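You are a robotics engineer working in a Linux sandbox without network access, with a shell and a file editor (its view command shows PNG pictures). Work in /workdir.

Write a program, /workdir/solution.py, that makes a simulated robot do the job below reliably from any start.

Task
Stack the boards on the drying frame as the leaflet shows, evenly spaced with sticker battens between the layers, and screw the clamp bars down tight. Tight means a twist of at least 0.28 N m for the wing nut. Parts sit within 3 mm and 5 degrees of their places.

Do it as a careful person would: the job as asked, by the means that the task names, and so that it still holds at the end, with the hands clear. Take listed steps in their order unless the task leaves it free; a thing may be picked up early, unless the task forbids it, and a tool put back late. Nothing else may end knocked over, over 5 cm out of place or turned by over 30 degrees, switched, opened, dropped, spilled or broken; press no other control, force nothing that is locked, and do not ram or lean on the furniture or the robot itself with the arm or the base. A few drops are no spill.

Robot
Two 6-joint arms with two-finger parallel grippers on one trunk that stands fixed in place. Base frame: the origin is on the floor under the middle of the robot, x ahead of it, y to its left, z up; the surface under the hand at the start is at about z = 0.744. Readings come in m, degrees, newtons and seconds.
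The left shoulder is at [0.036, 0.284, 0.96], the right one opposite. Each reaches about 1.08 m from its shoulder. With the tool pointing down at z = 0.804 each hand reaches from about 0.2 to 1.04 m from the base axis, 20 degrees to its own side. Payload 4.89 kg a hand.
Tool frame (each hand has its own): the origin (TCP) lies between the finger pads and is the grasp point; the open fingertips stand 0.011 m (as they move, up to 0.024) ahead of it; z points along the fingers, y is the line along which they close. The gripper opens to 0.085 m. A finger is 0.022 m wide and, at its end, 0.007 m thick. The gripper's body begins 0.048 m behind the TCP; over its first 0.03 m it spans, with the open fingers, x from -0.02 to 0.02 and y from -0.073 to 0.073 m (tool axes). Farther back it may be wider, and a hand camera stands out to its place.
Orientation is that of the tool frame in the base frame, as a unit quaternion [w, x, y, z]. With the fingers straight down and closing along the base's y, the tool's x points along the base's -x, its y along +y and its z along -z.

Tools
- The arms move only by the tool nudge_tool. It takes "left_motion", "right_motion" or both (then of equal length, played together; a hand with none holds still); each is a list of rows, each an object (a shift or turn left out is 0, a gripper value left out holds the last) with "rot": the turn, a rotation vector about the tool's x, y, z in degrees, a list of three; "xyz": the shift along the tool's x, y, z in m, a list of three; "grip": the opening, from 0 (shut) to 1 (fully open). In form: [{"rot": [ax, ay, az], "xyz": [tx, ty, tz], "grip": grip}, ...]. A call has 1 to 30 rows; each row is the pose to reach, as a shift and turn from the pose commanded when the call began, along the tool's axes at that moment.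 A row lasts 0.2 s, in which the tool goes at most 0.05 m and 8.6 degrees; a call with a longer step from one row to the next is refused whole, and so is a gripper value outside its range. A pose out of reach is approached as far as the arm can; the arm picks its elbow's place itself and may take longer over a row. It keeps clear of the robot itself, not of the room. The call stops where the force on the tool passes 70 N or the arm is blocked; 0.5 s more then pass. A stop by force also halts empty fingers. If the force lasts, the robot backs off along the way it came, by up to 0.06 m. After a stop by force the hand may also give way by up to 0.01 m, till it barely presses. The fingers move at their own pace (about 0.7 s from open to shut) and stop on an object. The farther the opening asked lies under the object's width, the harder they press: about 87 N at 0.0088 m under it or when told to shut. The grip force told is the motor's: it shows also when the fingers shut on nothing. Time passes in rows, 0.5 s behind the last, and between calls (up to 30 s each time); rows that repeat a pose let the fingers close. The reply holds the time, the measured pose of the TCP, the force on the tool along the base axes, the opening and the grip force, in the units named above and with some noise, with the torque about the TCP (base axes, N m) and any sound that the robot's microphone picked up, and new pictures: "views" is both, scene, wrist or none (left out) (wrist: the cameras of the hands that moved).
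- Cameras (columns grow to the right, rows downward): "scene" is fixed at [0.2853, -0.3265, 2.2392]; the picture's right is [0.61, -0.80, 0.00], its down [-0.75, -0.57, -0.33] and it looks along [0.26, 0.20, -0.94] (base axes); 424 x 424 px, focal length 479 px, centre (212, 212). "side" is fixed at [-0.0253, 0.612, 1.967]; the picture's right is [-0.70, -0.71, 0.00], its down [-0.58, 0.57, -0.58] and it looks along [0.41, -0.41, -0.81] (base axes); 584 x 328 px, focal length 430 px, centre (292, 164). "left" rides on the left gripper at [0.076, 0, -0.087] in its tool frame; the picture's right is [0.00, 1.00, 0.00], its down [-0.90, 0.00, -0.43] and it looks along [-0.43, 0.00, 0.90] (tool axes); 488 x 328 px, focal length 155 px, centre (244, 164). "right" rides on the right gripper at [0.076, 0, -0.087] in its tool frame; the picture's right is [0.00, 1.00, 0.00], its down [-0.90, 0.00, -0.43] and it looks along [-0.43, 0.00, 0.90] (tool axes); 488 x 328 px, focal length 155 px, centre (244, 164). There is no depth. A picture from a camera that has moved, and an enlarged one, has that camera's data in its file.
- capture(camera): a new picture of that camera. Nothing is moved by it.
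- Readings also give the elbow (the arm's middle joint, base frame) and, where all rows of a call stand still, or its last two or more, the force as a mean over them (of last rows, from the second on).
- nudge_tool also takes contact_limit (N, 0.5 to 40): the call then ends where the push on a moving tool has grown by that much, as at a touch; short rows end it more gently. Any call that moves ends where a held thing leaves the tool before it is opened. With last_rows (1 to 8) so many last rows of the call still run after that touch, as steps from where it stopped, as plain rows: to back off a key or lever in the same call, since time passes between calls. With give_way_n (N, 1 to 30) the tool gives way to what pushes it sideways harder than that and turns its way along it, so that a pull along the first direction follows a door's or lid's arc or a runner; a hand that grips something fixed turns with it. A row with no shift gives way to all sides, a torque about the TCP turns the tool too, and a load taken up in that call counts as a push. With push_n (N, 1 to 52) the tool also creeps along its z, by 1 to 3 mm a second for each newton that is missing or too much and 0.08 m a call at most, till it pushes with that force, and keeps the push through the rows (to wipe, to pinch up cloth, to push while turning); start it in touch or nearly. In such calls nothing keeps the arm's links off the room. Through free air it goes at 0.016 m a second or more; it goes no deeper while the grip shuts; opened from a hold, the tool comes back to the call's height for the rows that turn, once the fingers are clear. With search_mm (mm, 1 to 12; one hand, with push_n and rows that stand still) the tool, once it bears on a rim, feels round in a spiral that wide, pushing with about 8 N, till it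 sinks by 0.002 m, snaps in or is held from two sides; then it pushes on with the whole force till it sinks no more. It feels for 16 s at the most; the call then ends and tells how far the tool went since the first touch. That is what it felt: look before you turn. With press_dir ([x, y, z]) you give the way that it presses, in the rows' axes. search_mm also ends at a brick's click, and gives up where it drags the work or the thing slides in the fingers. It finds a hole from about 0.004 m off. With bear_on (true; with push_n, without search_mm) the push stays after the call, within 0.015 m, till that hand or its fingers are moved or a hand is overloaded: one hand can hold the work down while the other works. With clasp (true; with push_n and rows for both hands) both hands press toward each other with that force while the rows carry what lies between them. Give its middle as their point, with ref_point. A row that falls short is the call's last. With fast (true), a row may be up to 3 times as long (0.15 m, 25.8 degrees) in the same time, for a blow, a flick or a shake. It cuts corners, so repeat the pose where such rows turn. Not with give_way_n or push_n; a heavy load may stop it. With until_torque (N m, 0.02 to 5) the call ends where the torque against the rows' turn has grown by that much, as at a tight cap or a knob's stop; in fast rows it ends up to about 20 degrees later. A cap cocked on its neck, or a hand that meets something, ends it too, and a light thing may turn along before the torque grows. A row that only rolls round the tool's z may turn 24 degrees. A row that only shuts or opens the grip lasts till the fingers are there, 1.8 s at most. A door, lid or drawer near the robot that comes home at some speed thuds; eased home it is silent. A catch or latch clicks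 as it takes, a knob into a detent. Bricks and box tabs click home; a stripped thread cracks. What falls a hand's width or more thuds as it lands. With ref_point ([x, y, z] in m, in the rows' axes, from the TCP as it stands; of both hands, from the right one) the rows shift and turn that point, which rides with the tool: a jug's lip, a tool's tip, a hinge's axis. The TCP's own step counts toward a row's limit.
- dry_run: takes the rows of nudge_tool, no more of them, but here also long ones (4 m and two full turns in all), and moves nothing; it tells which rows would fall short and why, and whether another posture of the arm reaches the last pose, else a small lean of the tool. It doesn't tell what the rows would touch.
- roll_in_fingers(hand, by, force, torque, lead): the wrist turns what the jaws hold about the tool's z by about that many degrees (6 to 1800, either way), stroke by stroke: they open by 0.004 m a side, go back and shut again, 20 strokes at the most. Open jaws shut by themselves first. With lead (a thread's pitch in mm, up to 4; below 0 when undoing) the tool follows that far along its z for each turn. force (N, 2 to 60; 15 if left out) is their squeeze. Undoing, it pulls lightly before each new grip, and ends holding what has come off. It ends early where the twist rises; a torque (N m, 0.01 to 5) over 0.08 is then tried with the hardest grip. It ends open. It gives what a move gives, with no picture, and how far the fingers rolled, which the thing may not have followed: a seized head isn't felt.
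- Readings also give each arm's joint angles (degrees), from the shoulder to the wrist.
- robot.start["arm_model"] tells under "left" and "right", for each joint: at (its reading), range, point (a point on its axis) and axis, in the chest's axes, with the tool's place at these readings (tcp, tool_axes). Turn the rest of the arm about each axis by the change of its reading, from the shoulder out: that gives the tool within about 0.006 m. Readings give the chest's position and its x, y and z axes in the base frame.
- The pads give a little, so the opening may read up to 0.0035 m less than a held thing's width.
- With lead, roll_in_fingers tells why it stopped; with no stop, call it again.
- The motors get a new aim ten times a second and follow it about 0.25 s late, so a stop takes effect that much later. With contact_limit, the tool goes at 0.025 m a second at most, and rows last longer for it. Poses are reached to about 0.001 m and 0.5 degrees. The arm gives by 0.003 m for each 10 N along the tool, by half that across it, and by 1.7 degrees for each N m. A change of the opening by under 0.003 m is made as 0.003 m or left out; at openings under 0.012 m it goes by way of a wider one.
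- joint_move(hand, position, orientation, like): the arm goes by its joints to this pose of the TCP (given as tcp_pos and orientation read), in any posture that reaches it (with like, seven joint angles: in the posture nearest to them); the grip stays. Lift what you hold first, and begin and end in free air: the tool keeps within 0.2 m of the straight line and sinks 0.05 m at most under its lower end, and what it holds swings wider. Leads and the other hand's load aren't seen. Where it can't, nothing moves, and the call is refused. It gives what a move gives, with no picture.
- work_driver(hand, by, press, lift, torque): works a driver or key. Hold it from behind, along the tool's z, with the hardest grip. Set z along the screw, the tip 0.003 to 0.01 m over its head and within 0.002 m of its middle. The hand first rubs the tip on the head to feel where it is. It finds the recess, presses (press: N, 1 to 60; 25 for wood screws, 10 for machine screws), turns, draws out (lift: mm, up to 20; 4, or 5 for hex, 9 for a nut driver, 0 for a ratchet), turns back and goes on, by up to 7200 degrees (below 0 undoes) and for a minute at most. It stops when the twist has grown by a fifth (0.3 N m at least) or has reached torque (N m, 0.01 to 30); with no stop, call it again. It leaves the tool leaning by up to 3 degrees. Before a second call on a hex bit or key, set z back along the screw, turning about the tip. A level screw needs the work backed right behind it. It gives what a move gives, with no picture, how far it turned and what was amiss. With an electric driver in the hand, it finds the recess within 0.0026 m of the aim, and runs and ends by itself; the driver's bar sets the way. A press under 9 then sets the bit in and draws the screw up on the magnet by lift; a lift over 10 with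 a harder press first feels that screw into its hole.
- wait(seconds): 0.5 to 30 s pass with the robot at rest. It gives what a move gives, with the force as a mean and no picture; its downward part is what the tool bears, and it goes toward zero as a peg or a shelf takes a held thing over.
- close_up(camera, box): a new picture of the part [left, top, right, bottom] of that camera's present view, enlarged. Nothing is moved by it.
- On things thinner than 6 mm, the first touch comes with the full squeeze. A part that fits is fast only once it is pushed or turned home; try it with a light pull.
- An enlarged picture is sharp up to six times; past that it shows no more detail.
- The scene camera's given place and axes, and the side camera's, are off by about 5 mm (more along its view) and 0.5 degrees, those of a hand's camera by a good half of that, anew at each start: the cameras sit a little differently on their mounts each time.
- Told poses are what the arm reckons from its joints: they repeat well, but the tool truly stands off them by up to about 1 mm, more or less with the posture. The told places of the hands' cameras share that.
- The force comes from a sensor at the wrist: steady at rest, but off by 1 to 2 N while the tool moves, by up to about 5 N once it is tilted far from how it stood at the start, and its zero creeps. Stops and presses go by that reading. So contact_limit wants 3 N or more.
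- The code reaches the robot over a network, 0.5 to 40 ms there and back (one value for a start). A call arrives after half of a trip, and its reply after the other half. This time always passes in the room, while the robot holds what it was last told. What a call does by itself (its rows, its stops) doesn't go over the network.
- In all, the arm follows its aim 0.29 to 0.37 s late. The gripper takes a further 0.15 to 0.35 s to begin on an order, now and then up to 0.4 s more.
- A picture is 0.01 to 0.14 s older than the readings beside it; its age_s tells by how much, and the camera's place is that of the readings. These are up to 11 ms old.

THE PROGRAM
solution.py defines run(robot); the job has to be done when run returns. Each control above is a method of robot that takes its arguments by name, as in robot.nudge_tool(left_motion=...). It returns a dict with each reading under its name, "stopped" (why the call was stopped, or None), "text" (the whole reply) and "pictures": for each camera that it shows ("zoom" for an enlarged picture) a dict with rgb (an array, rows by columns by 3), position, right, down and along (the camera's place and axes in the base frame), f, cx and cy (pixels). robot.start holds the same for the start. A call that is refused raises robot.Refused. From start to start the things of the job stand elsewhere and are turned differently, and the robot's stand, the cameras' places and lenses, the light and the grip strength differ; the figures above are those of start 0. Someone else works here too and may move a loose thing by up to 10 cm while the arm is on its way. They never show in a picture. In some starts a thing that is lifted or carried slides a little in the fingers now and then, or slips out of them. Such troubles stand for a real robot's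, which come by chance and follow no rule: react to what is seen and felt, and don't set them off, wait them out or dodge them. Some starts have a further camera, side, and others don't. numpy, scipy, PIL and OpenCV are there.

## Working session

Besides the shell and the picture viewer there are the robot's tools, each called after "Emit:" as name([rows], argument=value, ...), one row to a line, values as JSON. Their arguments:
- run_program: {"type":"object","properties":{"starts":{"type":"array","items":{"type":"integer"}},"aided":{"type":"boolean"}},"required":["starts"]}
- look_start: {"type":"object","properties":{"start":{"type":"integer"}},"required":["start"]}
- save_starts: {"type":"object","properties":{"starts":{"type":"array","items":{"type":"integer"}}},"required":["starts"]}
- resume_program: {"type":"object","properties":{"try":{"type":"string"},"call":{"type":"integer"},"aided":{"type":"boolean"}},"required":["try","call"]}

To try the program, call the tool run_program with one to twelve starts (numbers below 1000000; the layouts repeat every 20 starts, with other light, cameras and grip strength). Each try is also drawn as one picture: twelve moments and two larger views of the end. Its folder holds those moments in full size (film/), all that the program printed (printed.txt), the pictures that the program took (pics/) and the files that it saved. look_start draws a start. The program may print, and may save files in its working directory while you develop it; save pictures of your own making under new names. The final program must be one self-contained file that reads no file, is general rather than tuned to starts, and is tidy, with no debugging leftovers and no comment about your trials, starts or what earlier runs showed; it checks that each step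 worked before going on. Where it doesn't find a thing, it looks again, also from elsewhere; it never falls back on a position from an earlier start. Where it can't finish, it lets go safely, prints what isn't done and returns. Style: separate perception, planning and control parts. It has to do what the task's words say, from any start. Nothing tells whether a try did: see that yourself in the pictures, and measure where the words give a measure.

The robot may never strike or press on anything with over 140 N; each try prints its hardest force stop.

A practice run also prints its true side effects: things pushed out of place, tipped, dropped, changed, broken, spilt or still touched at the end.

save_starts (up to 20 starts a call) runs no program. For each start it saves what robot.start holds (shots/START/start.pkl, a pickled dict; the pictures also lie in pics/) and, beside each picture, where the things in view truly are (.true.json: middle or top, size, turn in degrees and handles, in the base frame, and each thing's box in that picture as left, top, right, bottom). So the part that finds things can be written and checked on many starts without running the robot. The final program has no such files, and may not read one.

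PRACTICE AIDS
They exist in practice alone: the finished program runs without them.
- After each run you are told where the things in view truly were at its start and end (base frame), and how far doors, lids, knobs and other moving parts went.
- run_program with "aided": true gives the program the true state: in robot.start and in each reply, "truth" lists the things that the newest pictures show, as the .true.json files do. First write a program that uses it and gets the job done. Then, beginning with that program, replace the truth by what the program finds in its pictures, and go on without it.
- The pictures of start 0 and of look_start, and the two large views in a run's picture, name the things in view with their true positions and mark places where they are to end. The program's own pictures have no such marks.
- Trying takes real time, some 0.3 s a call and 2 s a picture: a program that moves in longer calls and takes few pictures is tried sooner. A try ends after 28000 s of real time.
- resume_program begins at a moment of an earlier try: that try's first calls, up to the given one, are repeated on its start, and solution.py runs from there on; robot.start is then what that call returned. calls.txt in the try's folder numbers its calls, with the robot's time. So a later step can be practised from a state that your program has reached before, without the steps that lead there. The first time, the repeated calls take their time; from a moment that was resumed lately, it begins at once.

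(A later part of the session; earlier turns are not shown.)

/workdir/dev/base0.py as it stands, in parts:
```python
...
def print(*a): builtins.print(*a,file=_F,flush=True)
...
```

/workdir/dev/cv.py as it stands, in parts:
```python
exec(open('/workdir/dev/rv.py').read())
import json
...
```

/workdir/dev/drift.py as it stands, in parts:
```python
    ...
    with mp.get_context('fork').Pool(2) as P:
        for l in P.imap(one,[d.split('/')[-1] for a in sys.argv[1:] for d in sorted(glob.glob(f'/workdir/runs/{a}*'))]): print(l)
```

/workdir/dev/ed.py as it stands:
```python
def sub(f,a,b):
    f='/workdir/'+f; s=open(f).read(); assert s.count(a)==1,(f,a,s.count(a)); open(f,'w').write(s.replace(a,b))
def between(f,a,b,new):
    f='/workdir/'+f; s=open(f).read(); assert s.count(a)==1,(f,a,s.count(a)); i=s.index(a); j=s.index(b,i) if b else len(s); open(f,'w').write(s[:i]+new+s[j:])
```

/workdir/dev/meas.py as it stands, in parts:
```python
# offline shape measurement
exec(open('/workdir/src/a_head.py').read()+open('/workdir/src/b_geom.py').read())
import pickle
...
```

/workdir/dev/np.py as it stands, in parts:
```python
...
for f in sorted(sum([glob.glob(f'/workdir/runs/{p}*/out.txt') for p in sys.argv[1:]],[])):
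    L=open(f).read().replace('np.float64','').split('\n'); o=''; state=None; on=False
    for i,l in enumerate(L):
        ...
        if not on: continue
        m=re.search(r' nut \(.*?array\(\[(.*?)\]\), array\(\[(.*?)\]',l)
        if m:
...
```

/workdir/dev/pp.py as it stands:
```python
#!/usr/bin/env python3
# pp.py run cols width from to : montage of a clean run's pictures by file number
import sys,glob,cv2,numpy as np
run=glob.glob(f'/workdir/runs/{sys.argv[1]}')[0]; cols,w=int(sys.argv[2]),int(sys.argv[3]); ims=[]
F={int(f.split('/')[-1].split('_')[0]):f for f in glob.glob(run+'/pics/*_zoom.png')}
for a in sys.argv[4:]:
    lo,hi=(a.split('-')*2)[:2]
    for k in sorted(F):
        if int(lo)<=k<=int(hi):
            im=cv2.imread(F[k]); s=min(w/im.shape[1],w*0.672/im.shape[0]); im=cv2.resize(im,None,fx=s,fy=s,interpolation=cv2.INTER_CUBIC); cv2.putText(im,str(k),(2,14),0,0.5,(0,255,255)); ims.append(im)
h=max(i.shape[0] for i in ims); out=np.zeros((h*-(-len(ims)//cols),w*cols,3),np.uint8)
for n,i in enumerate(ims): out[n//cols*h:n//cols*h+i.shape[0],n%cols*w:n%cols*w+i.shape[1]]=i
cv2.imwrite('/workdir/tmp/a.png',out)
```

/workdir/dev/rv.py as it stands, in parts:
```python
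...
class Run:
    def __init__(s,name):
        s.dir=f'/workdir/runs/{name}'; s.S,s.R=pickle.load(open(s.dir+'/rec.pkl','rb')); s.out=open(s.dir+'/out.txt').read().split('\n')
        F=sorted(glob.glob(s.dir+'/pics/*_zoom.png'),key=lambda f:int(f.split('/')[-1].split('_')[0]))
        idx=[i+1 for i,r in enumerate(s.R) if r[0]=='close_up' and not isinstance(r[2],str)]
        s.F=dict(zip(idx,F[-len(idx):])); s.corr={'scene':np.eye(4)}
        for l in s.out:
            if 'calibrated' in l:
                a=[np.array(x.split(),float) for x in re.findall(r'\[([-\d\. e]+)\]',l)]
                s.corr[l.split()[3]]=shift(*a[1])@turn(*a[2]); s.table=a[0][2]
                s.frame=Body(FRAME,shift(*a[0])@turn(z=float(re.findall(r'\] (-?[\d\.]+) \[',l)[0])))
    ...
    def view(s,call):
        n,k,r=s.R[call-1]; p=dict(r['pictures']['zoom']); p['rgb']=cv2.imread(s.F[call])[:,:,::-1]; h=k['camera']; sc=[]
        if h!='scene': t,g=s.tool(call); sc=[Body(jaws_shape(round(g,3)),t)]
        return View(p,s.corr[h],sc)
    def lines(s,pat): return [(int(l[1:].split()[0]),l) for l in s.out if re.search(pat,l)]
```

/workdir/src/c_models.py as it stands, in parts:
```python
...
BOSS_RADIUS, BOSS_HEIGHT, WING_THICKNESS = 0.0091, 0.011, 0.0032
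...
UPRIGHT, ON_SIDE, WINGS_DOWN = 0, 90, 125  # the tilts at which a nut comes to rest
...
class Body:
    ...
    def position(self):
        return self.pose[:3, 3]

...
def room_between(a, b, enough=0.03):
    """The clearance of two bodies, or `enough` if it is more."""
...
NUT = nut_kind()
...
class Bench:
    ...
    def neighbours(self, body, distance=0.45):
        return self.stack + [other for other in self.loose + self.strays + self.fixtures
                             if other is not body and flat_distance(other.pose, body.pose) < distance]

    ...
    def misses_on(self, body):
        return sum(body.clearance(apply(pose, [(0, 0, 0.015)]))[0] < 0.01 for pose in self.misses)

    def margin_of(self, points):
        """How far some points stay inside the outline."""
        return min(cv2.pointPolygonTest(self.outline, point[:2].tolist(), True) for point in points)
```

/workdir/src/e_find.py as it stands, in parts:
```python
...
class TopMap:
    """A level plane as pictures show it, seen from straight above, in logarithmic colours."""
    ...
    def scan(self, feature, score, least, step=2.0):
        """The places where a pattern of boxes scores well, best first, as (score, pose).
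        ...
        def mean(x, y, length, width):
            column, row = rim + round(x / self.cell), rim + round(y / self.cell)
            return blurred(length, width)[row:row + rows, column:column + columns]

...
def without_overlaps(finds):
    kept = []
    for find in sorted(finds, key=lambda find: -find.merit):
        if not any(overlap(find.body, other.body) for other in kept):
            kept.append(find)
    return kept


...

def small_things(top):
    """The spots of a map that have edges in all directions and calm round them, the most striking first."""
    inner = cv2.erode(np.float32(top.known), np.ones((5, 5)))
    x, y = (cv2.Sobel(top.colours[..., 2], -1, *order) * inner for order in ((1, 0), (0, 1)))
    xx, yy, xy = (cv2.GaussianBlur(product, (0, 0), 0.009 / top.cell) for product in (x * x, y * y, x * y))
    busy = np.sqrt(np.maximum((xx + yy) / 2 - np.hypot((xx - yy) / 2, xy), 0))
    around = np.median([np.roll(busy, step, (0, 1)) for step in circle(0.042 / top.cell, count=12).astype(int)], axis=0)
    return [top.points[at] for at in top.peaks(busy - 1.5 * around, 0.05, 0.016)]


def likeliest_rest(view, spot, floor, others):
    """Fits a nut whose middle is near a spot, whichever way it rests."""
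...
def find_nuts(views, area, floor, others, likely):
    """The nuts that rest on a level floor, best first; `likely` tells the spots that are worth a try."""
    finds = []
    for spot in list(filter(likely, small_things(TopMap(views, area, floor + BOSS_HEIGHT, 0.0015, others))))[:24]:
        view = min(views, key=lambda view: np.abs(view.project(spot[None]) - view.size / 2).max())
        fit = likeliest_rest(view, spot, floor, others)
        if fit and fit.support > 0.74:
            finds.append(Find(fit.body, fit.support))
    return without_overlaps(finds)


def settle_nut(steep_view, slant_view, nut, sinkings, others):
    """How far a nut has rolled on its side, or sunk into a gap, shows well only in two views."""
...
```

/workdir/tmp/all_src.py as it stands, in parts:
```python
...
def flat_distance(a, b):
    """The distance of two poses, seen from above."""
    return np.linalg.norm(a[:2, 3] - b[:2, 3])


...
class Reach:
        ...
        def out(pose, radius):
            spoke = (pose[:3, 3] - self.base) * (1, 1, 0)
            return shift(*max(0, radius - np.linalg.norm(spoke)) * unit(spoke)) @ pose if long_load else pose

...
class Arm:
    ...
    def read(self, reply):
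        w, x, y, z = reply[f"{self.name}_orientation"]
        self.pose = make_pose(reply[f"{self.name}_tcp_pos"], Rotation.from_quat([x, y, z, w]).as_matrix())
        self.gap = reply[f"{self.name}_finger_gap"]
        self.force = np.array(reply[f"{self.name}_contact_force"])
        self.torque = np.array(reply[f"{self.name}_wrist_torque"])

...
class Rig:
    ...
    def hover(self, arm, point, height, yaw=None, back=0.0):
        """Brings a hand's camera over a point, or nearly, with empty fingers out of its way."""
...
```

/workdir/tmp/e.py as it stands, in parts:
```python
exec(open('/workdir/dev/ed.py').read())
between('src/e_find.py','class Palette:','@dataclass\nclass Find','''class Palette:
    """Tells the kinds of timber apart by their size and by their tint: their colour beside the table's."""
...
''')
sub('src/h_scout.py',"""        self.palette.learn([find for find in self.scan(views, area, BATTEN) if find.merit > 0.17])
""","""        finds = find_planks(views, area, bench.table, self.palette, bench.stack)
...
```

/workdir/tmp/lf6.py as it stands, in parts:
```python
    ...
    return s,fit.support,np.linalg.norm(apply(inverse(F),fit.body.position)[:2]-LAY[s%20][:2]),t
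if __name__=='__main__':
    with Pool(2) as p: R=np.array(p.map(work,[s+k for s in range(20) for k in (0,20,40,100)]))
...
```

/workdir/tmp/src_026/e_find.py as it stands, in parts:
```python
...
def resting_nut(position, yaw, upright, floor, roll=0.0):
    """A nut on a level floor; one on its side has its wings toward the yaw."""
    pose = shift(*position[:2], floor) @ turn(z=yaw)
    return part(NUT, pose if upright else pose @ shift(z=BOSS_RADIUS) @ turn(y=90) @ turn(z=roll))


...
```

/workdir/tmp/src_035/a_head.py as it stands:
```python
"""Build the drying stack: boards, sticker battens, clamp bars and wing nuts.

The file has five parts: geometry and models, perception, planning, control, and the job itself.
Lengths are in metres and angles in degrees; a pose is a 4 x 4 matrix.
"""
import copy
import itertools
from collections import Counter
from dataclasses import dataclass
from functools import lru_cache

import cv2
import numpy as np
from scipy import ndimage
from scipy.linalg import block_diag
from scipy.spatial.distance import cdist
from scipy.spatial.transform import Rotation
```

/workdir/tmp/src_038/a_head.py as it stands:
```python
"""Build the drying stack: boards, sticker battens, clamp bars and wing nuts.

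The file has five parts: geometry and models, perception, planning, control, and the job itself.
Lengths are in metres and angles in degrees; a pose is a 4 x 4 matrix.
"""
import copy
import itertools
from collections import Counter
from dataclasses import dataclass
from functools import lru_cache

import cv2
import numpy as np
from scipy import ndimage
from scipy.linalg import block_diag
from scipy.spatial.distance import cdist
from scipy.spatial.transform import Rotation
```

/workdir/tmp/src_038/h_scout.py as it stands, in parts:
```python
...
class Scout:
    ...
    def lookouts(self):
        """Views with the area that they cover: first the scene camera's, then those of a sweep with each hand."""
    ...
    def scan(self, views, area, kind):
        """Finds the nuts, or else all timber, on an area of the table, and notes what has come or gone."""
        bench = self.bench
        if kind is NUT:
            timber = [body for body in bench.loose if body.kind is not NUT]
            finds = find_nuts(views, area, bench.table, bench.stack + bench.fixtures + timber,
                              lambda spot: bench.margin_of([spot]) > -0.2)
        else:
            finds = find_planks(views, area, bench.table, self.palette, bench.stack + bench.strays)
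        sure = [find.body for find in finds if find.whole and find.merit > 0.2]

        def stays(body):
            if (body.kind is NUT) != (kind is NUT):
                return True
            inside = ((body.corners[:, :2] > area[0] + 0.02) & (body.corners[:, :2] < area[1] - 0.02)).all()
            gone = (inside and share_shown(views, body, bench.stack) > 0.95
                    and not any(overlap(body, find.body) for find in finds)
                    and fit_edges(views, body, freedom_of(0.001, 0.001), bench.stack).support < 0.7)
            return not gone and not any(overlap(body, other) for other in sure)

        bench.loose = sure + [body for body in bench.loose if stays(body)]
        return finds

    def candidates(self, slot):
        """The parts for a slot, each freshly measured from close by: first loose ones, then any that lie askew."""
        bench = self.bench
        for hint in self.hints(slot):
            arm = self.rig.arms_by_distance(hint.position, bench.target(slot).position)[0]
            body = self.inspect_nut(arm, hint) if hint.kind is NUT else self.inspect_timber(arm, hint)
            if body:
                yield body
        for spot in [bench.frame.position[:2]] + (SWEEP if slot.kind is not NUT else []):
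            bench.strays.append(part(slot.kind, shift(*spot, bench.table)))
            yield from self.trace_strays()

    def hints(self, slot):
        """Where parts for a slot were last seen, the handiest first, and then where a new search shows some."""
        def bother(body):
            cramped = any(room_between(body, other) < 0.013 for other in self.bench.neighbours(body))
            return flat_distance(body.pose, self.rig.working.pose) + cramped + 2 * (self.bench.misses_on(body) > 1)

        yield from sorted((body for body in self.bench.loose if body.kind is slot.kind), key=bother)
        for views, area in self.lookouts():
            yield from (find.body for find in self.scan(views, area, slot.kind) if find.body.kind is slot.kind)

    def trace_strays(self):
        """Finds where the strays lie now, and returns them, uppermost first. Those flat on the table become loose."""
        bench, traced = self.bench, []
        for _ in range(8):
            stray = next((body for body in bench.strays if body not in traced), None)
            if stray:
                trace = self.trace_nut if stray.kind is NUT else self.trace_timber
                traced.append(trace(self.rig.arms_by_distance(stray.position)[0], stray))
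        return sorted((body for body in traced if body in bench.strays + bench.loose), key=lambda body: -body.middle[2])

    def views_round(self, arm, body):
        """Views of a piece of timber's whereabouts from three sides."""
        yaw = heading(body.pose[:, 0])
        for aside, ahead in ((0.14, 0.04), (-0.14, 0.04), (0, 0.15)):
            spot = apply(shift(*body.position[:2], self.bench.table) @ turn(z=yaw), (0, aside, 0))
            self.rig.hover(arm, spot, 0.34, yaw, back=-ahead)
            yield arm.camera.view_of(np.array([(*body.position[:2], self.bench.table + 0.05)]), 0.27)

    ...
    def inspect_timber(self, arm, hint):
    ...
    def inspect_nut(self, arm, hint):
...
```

View /workdir/tmp/a.png

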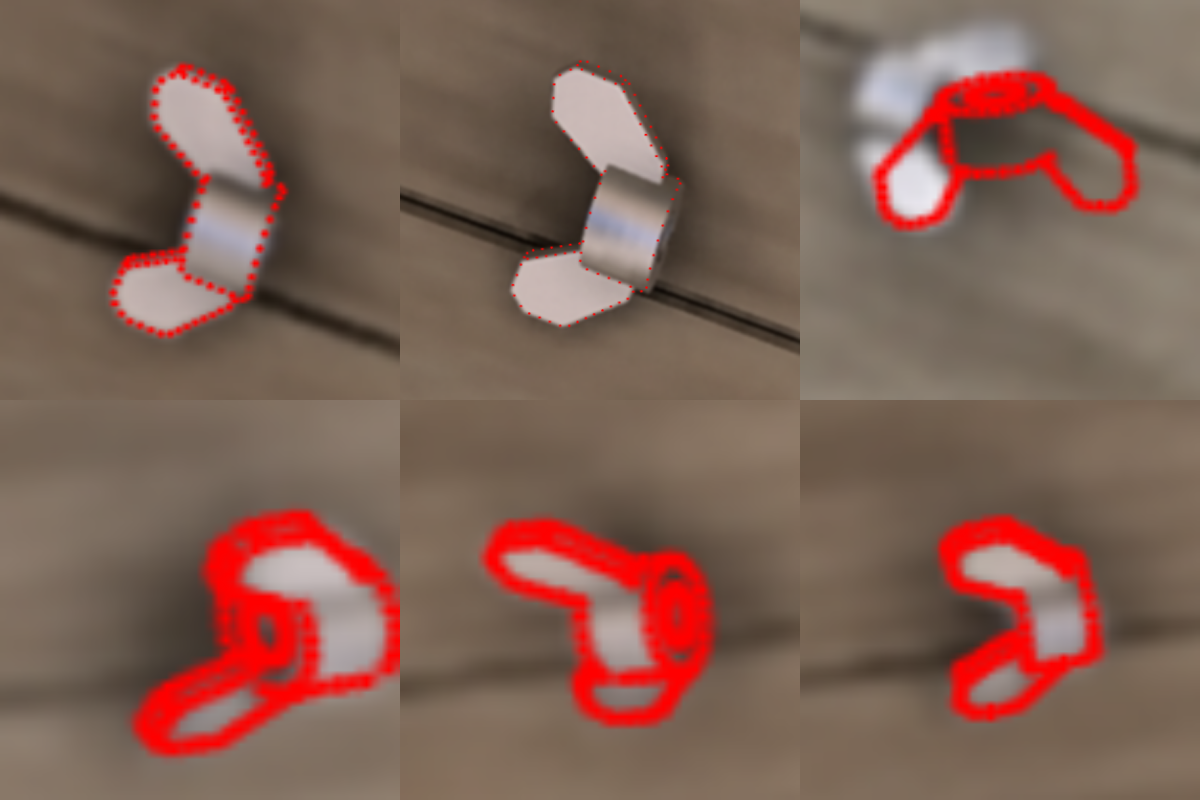

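```bash
cd /workdir && cat > tmp/q2.py <<'E'
exec(open('/workdir/dev/rv.py').read())
def log(*a): pass
def one(name):
    r=Run(name); out=[]
    T=np.mean([float(re.findall(r'\[([-\d\. e]+)\]',l)[0].split()[2]) for l in r.out if 'calibrated' in l])
    rolls={c for c,l in r.lines('  rolls ')}
    for c,l in r.lines(r'\]   nut \('):
        l=l.replace('np.float64',''); sup=float(re.search(r'nut \(\(?([\d\.]+)',l)[1]); A=[np.array(x.split(','),float) for x in re.findall(r'array\(\[(.*?)\]\)',l)]
        if A[0][2]>T+0.03: continue
        cu=[i+1 for i in range(c) if r.R[i][0]=='close_up']; two=c in rolls
        v=r.view(cu[-2] if two else cu[-1]); h=r.R[cu[-1]-1][1]['camera']
        t=[float(re.findall(r'\[([-\d\. e]+)\]',l)[0].split()[2]) for l in r.out if 'calibrated '+h in l][-1]
        f=likeliest_rest(v,A[0]+(0.001,-0.001,0),t,[r.frame])
        if not f: continue
        s1=f.support
        if two: f=settle_nut(v,r.view(cu[-1]),f.body,(0,),[r.frame])
        out.append((name,c,sup,round(s1,2),round(f.support,2),np.linalg.norm((f.body.middle-A[0])[:2])*1e3,np.degrees(np.linalg.norm(f.body.pose[2,:3]-A[1])),A[1].round(2),f.body.pose[2,:3].round(2)))
    return out
if __name__=='__main__':
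    import multiprocessing as mp
    with mp.get_context('fork').Pool(3) as P:
        O=sum(P.map(one,[d.split('/')[-1] for a in sys.argv[1:] for d in sorted(glob.glob(f'/workdir/runs/{a}*')) if glob.glob(d+'/rec.pkl') and 'calibrated' in open(d+'/out.txt').read()]),[])
    G=[o for o in O if o[2]>0.7]; print(len(O),len(G),'support old/new',np.mean([o[2] for o in G]),np.mean([o[4] for o in G]),'first min',min(o[3] for o in G))
    for o in O:
        if (o[2]>0.7)!=(o[4]>0.7) or o[2]>0.7 and (o[5]>1 or o[6]>3): print(*[round(float(x),2) if isinstance(x,(float,np.floating)) else x for x in o])
E
nproc; time python3 tmp/q2.py 038 03[0-4]
```

```text
2
271 242 support old/new 0.9728099173553719 0.9729338842975206 first min 0.78
038_start306 567 0.53 0.87 0.87 1.71 19.9 [-1.  0.  0.] [-0.94 -0.34  0.  ]
030_start111 927 0.78 0.78 0.78 6.06 0.0 [0. 0. 1.] [0. 0. 1.]
031_start219 822 0.52 0.96 0.96 9.15 0.0 [-0.82  0.   -0.57] [-0.82  0.   -0.57]
034_start306 618 0.53 0.82 0.82 2.21 19.9 [-1. -0.  0.] [-0.94 -0.34  0.  ]
034_start306 646 0.49 0.89 0.89 2.1 19.9 [-1. -0.  0.] [-0.94 -0.34  0.  ]
real	3m26.742s
user	6m47.167s
sys	0m0.495s
```

```bash
cd /workdir && cat > tmp/e1.py <<'E'
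exec(open('/workdir/dev/ed.py').read())
sub('src/e_find.py','''def small_things(top):
    """The spots of a map that have edges in all directions and calm round them, the most striking first."""
''','''def small_things(views, area, floor, others):
    """The spots on a level floor that have edges in all directions and calm round them, the most striking first."""
    top = TopMap(views, area, floor + BOSS_HEIGHT, 0.0015, others)
''')
sub('src/e_find.py','small_things(TopMap(views, area, floor + BOSS_HEIGHT, 0.0015, others))))[:24]','small_things(views, area, floor, others)))[:24]')
between('src/h_scout.py','    def hints(self, slot):','    def trace_strays','''    def hints(self, slot):
        """Where parts for a slot were last seen, the handiest first, and then where a new search shows some.

        If a nut is still wanted after that, anything small and striking on the table is worth a close look.
        """
        def bother(body):
            cramped = any(room_between(body, other) < 0.013 for other in bench.neighbours(body))
            return flat_distance(body.pose, self.rig.working.pose) + cramped + 2 * (bench.misses_on(body) > 1)

        bench = self.bench
        yield from sorted((body for body in bench.loose if body.kind is slot.kind), key=bother)
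        for views, area in self.lookouts():
            yield from (find.body for find in self.scan(views, area, slot.kind) if find.body.kind is slot.kind)
        for views, area in self.lookouts() if slot.kind is NUT else ():
            spots = small_things(views, area, bench.table, bench.stack + bench.fixtures)
            spots = [spot for spot in spots if bench.margin_of([spot]) > -0.1]
            yield from (resting_nut(spot, 0, ON_SIDE, bench.table) for spot in spots[:3])

''')
E
python3 tmp/e1.py; awk '{printf "%s:%s%s ", $1, substr($4,1,1), ""}' runs/039_start401/calls.txt | cut -c1-10 ; awk '{printf "%s", substr($4,1,1); if (NR%100==0) printf " <%d %ds\n", NR, $2}' runs/039_start401/calls.txt | head -9; ls runs/039_start401/pics | grep zoom.png | head -90 | tr '\n' ' ' | sed 's/_zoom.png//g'
```

```text
1:n 2:n 3:
nnccccnncncncncncncnnncncncncncncncccccncdncnnncncnccnncnnnnnnncnncdnncnnncncnccnncnnnnnnncnnccccncn <100 231s
cncncncncncndddddcncncndddddnccccncncncncncncncndddddcncncndddddnccccncncncncncncncndddddcncncnddddd <200 440s
nccccncncncncncncncndddddcncncndddddnccccncncncncncncncndddddcncncndddddnccccncncncncncncncndddddcnc <300 656s
ncndddddnccccncncncncncncncncncncncncncnncncddndddncnnncncnnccnncncnnnnnnncnncddncnnncnnnncncncddnnc <400 879s
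nnncncnccnncnnnnnnnncnnnncdncnncncdddncnnncncnccnncnnnnnnnncncddncnnncncnccnncncnnnnnnncncdnncnnncnc <500 1047s
nccnncnnnnnnncncdncnnncncnccnncnnnnnnncnncdnncnnncncnccnncnnnnnnnncnnnncdncnnncncnccnncnnnnnnnncncdd <600 1229s
ncnnncncnccnncnnnnnnncnncddncnnncnnnncncncddncnnncncnccnncncnnnnnnncnnncdncnnncncnnnncncncncddncnnnc <700 1391s
ncnccnncncnnnnnnncnnncddncnnncncnccnncnnnnnnnncnnnncdncnnncncnccnncnnnnnnnncncncncdncnnncncdnncnnnnn <800 1573s
ncncdncnnncncnnccnnnncnnnnnnnnnnnnnnnnnnnnnnnnnnnnnnnnnnnnnnnncncncdncnnncncdncnnnnnncncddncnnncncnc <900 1774s
004 005 006 007 011 014 016 019 021 024 030 032 035 037 040 042 045 046 047 048 049 052 055 060 062 065 066 070 079 083 088 092 095 097 098 1002 1005 1007 1010 1014 1016 1019 1026 1028 102 1032 1036 1038 1040 1041 1046 1087 1089 1094 1098 1100 1103 1112 1114 1118 111 1122 1124 1127 1128 1133 1137 115 116 1172 1174 117 1181 118 121 123 126 1272 1274 1280 128 131 133 1341 1343 1350 135 1369 1372 1378 
```

View /workdir/runs/039_start401/film.png

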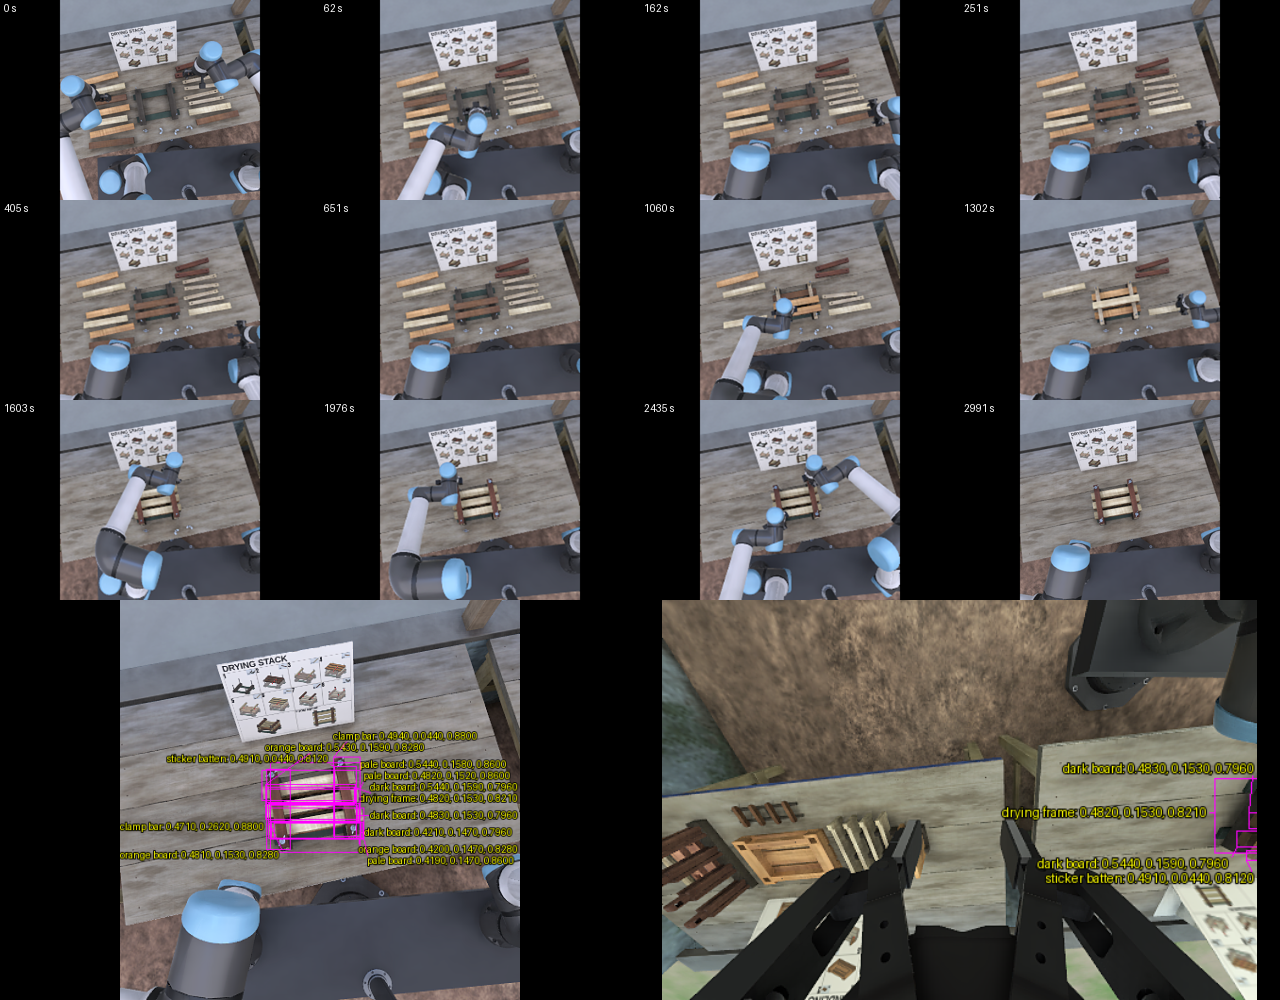

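```bash
cd /workdir && python3 dev/pp.py 039_start401 5 270 115-148
```

```text
(no output)
```

View /workdir/tmp/a.png

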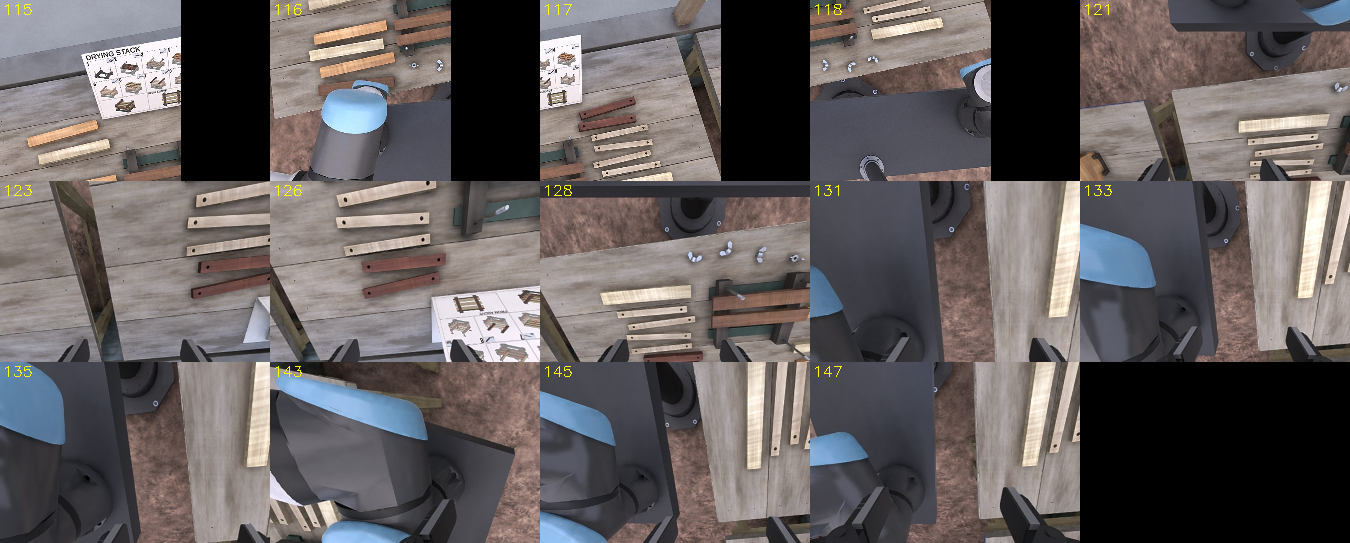

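```bash
cd /workdir && sed -n 119,232p src/e_find.py
```

```text
def plank_score(kind):
    """Scores a rectangle of the kind's size that is more like wood than what lies all round it."""
    third, core = kind.length / 3 - 0.004, kind.width - 0.008

    def score(mean):
        sides = [mean(x, 0, third, core) - mean(x, side * (kind.width / 2 + 0.007), third, 0.006)
                 for x in (-third, 0, third) for side in (-1, 1)]
        ends = [mean(end * (kind.length / 2 - 0.007), 0, 0.008, core)
                - mean(end * (kind.length / 2 + 0.008), 0, 0.008, core) for end in (-1, 1)]
        sides, ends = (sum(np.log(np.maximum(step, 0.02)) for step in steps) / len(steps) for steps in (sides, ends))
        return np.exp(0.55 * sides + 0.45 * ends)

    return score


def top_face(body):
    return face_grid(body, -0.005, body.kind.height, 3)


def share_shown(views, body, others=()):
    points = face_grid(body, 0.004, body.kind.height, 2)
    return np.any([view.shows(points, others) for view in views], axis=0).mean()


def colours_at(views, points, others=()):
    colours = [view.sample(view.project(points)[None])[0][view.shows(points, others)] for view in views]
    return np.log(np.maximum(np.vstack(colours), 0) + 8)


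def share_like(colours, colour):
    off = colours - colour
    return np.mean((np.abs(off[:, 0] - off[:, 2]) < 0.15) & (np.abs(off[:, 0]) < 0.2))


def both_ends_seen(views, body, colour, others=()):
    """Whether the wood's colour is seen to stop just where the body does."""
    def colours_across(x, heights):
        points = [(x, y, z) for y in np.linspace(-0.007, 0.007, 7) for z in heights]
        return colours_at(views, apply(body.pose, points), others)

    for end in (-1, 1):
        inside = colours_across(end * (body.kind.length / 2 - 0.006), [body.kind.height])
        outside = colours_across(end * (body.kind.length / 2 + 0.006), [0, body.kind.height])
        if not (len(inside) and len(outside) and share_like(inside, colour) > 0.6 > share_like(outside, colour)):
            return False
    return True


class Palette:
    """Tells the kinds of timber apart by their size and by their tint: their colour beside the table's."""
    TINT = np.array([[1, 1, 1], [0, -1, 0], [-1, 0, 0]])  # red less blue, red less green, red
    SCATTER = np.array([0.09, 0.04, 0.11])
    WOODS = {"dark": (0.35, 0.23, -0.06), "orange": (0.43, 0.19, 0.42), "pale": (0.11, 0.0, 0.42)}

    def __init__(self):
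        self.tints = {kind: np.array(self.WOODS[kind.wood]) for kind in BOARDS + (BATTEN, BAR)}

    def oddness(self, kind, tint):
        return np.linalg.norm((tint - self.tints[kind]) / self.SCATTER, axis=-1)

    def kind_like(self, kind, tint):
        return min(BOARDS, key=lambda board: self.oddness(board, tint)) if kind in BOARDS else kind

    def suits(self, kind, tints):
        """Which tints are more like the kind's than like other wood's, or the table's in light and shade."""
        rivals = [tint for other, tint in self.tints.items() if other.wood != kind.wood] + [(0, 0, 0), (0, 0, -0.4)]
        limit = np.min([np.linalg.norm((tints - rival) / self.SCATTER, axis=-1) for rival in rivals], axis=0)
        return self.oddness(kind, tints) < np.minimum(limit, 5)

    def learn(self, finds):
        """Shifts all tints together till they suit the finds, and then takes each kind's from its own finds."""
        def misfit(offset):
            return sum(min(self.oddness(self.kind_like(find.body.kind, find.tint - offset), find.tint - offset), 4)
                       for find in finds)

        offset = min((find.tint - tint for find in finds for tint in self.tints.values()), key=misfit, default=0)
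        kinds = [self.kind_like(find.body.kind, find.tint - offset) for find in finds]
        for kind, tint in self.tints.items():
            own = [find.tint for find, like in zip(finds, kinds) if like is kind]
            self.tints[kind] = np.median(own + [tint + offset], axis=0)


@dataclass
class Find:
    body: Body
    merit: float
    whole: bool = True
    tint: np.ndarray = None


def find_planks(views, area, table, palette, others=()):
    """The pieces of timber that lie on the table, best first."""
    top = TopMap(views, area, table + 0.017, 0.0025, others)
    lightness, redness = (top.colours @ np.float32(weights) for weights in ((1.6, 0, -1), (1.9, -1.3, -0.5)))
    finds = []
    for kind, feature in ((PALE, lightness), (BATTEN, lightness), (DARK, redness), (BAR, redness)):
        for score, pose in top.scan(feature, plank_score(kind), 0.14)[:20]:
            guess = part(kind, shift(z=-0.017) @ pose)
            if share_shown(views, guess, others) > 0.6:
                fit = fit_edges(views, guess, (0.003, 0.0015, 0, 0, 0, 0.8), others)
                colours = colours_at(views, top_face(fit.body), others)
                colour = np.median(colours, axis=0)
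                if share_like(colours, colour) > 0.8:
                    merit = score * np.sqrt(fit.support) * share_like(colours, colour) ** 2
                    whole = both_ends_seen(views, fit.body, colour, others)
                    finds.append(Find(fit.body, merit, whole, colour @ Palette.TINT))
    table_tint = top.colour_beside([find.body for find in without_overlaps(finds)]) @ Palette.TINT
    for find in finds:
        find.tint = find.tint - table_tint
        find.body = part(palette.kind_like(find.body.kind, find.tint), find.body.pose)
    return without_overlaps([find for find in finds if palette.oddness(find.body.kind, find.tint) < 4.5])
```

```bash
cd /workdir && cat > tmp/e1.py <<'E'
exec(open('/workdir/dev/ed.py').read())
sub('src/a_head.py','from dataclasses','from contextlib import suppress\nfrom dataclasses')
sub('src/e_find.py','''    tint: np.ndarray = None

''','''    tint: np.ndarray = None

    @property
    def sure(self):
        return self.whole and self.merit > 0.2

''')
sub('src/h_scout.py','if find.whole and find.merit > 0.2]','if find.sure]')
sub('src/h_scout.py','''            body = self.inspect_nut(arm, hint) if hint.kind is NUT else self.inspect_timber(arm, hint)
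            if body:
                yield body
''','''            with suppress(OutOfReach):
                body = self.inspect_nut(arm, hint) if hint.kind is NUT else self.inspect_timber(arm, hint)
                if body:
                    yield body
''')
sub('src/h_scout.py','''        """Where parts for a slot were last seen, the handiest first, and then where a new search shows some.

        If a nut is still wanted after that, anything small and striking on the table is worth a close look.
''','''        """Where parts for a slot were last seen, the handiest first, and then where a new search shows some.

        Doubtful finds come after the sure ones. If a nut is still wanted then, anything small is worth a close look.
''')
sub('src/h_scout.py','''        bench = self.bench
        yield from sorted((body for body in bench.loose if body.kind is slot.kind), key=bother)
        for views, area in self.lookouts():
            yield from (find.body for find in self.scan(views, area, slot.kind) if find.body.kind is slot.kind)
''','''        bench, doubtful = self.bench, []
        yield from sorted((body for body in bench.loose if body.kind is slot.kind), key=bother)
        for views, area in self.lookouts():
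            finds = [find for find in self.scan(views, area, slot.kind) if find.body.kind is slot.kind]
            log("SEARCH", [(find.body.position.round(2), round(find.merit, 2), find.whole) for find in finds])
            doubtful += [find for find in finds if not find.sure]
            yield from (find.body for find in finds if find.sure)
        yield from (find.body for find in without_overlaps(doubtful))
''')
sub('src/h_scout.py','''            self.rig.hover(arm, spot, 0.34, yaw, back=-ahead)
''','''            with suppress(OutOfReach):
                self.rig.hover(arm, spot, 0.34, yaw, back=-ahead)
''')
sub('src/h_scout.py','''whereabouts from three sides."""''','''whereabouts from three sides, or from as near there as the hand gets."""''')
E
python3 tmp/e1.py; dev/final.sh tmp/f.py 2>&1 | grep -v pyflakes; dev/build.sh; sed -n 244,320p src/e_find.py
```

```text
2385 tmp/f.py


class WoodCloud:
    """Where in space several pictures of how likely each pixel is to show a piece of timber agree on one."""

    def __init__(self, views, likelihoods, kind, table):
        self.views, self.kind, self.table, self.ridges = views, kind, table, []
        for view, wood in zip(views, likelihoods):
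            width = kind.width * view.focal / (view.eye[2] - table)
            self.ridges.append(cv2.GaussianBlur(wood, (0, 0), width / 4) - 0.8 * cv2.GaussianBlur(wood, (0, 0), width))

    def density(self, points):
        return np.mean([ndimage.map_coordinates(ridges, view.project(points.reshape(-1, 3)).T[::-1], order=0)
                        for view, ridges in zip(self.views, self.ridges)], axis=0).reshape(points.shape[:-1])

    def best_line_in(self, low, high):
        random = np.random.default_rng(0)
        points = random.uniform(low, high, (100000, 3))
        return self.best_line_near(random.choice(points[np.argsort(-self.density(points))[:1200]], (8000, 2)), 0.02)

    def best_line_near(self, ends, spread):
        """The two ends of the line, as long as the piece, that runs through most of the wood."""
        random, along = np.random.default_rng(0), np.linspace(*span(0.96 * self.kind.length), 20)[:, None]
        for share in (1, 0.6, 0.35, 0.2, 0.1, 0.05, 0):
            directions = unit(ends[:, 1] - ends[:, 0])
            lines = ends.mean(1, keepdims=True) + along * directions[:, None]
            merits = self.density(lines).mean(1) * (1 - directions[:, 2] ** 2) * (lines[..., 2].min(1) > self.table)
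            best = lines[np.argsort(-merits)[:30]][:, [0, -1]]
            ends = random.choice(best, 3000) + share * spread * random.normal(size=(3000, 2, 3))
        return best[0]


def plank_along(kind, ends, roll=0.0):
    """The piece of timber whose upper face has a line for its middle, rolled about its own length."""
    way = ends[1] - ends[0]
    return centred(kind, shift(*ends.mean(0) - 0.008 * UP) @ turn(z=heading(way))
                   @ turn(y=angle_between(way, UP) - 90) @ turn(x=roll))


def fit_fallen_plank(views, kind, lines, known):
    """Fits a piece of timber that lies along one of these lines, whichever way it has rolled."""
    freedom = np.array([0.008, 0.002, 0.004, 6, 1.5, 0.7])
    fits = [Fit(plank_along(kind, ends, roll)) for ends in lines for roll in np.arange(-3, 5) * 22.5]
    for share, kept in ((1, 4), (1, 3), (0.5, 1)):
        fits = [fit_edges(views, fit.body, share * freedom, known) for fit in fits]
        fits = sorted(fits, key=lambda fit: -fit.strength * fit.quality)[:kept]
    return fits[0]


def find_fallen_plank(views, last, area, table, palette, known):
    """Finds a piece of timber in any attitude: as it was last seen, on its edge, across others or on the stack."""
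    def is_wood(colours):
        return np.float32(palette.suits(kind, colours @ Palette.TINT - table_tint))

    def rated(fit):
        middle_line = np.outer(np.linspace(-0.45, 0.45, 30), (kind.length, 0, 0))
        wood = is_wood(colours_at(views, apply(upper_face(fit.body)[0], middle_line), known))
        merit = fit.quality * min(1.6 * wood.sum() / max(len(wood), 20), 1)
        log("  fallen", kind.name, round(fit.support, 2), round(fit.end_support, 2), round(merit, 2), fit.body.middle - (0, 0, table), fit.body.pose[2, :3])
        merit *= not any(overlap(fit.body, body) for body in alike)
        return Find(fit.body, merit if fit.body.bottom > table - 0.004 else 0.6 * merit)

    kind = last.kind
    alike = [body for body in known if body.kind and body.kind.wood == kind.wood]
    table_tint = TopMap(views, area, table, 0.0025, known).colour_beside(known) @ Palette.TINT
    woods = [is_wood(np.log(view.image + 8)) for view in views]
    unexplained = [wood * (1 - view.covered_by(known, lambda body: 0.75 if body in alike else 0.15))
                   for view, wood in zip(views, woods)]
    finds = [rated(fit_edges(views, last, (0.004, 0.002, 0.001, 0.5, 0.5, 0.7), known))]
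    while len(finds) < 4 and finds[-1].merit < 0.88:
        rough = WoodCloud(views, unexplained, kind, table).best_line_in((*area[0], table), (*area[1], table + 0.19))
        line = WoodCloud(views, woods, kind, table).best_line_near(rough[None], 0.008)
        finds.append(rated(fit_fallen_plank(views, kind, (rough, line), known)))
        for view, wood in zip(views, unexplained):
            wood *= 1 - view.covered_by([plank_along(kind, rough)])
    return max(finds, key=lambda find: find.merit)
```

```bash
cd /workdir && cat > tmp/e1.py <<'E'
exec(open('/workdir/dev/ed.py').read())
sub('src/c_models.py','''True) for point in points)
''','''True) for point in points)

    def is_near(self, point):
        return self.margin_of([point]) > -0.2
''')
sub('src/h_scout.py','''bench.stack + bench.fixtures + timber,
                              lambda spot: bench.margin_of([spot]) > -0.2)''','''bench.stack + bench.fixtures + timber, bench.is_near)''')
between('src/h_scout.py','        bench, doubtful = self.bench, []','    def trace_strays','''        bench, doubtful = self.bench, []
        known = [body for body in bench.loose if body.kind is slot.kind and bench.is_near(body.position)]
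        yield from sorted(known, key=bother)
        for views, area in self.lookouts():
            for find in (find for find in self.scan(views, area, slot.kind) if find.body.kind is slot.kind):
                log("SEARCH", find.body.position.round(2), round(find.merit, 2), find.whole)
                if find.sure and bench.is_near(find.body.position):
                    yield find.body
                else:
                    doubtful.append(find)
        yield from (find.body for find in without_overlaps(doubtful))
        for views, area in self.lookouts() if slot.kind is NUT else ():
            spots = filter(bench.is_near, small_things(views, area, bench.table, bench.stack + bench.fixtures))
            yield from (resting_nut(spot, 0, ON_SIDE, bench.table) for spot in itertools.islice(spots, 4))

''')
E
python3 tmp/e1.py; dev/final.sh tmp/f.py 2>&1 | grep -v pyflakes; dev/build.sh
```

```text
2389 tmp/f.py
```

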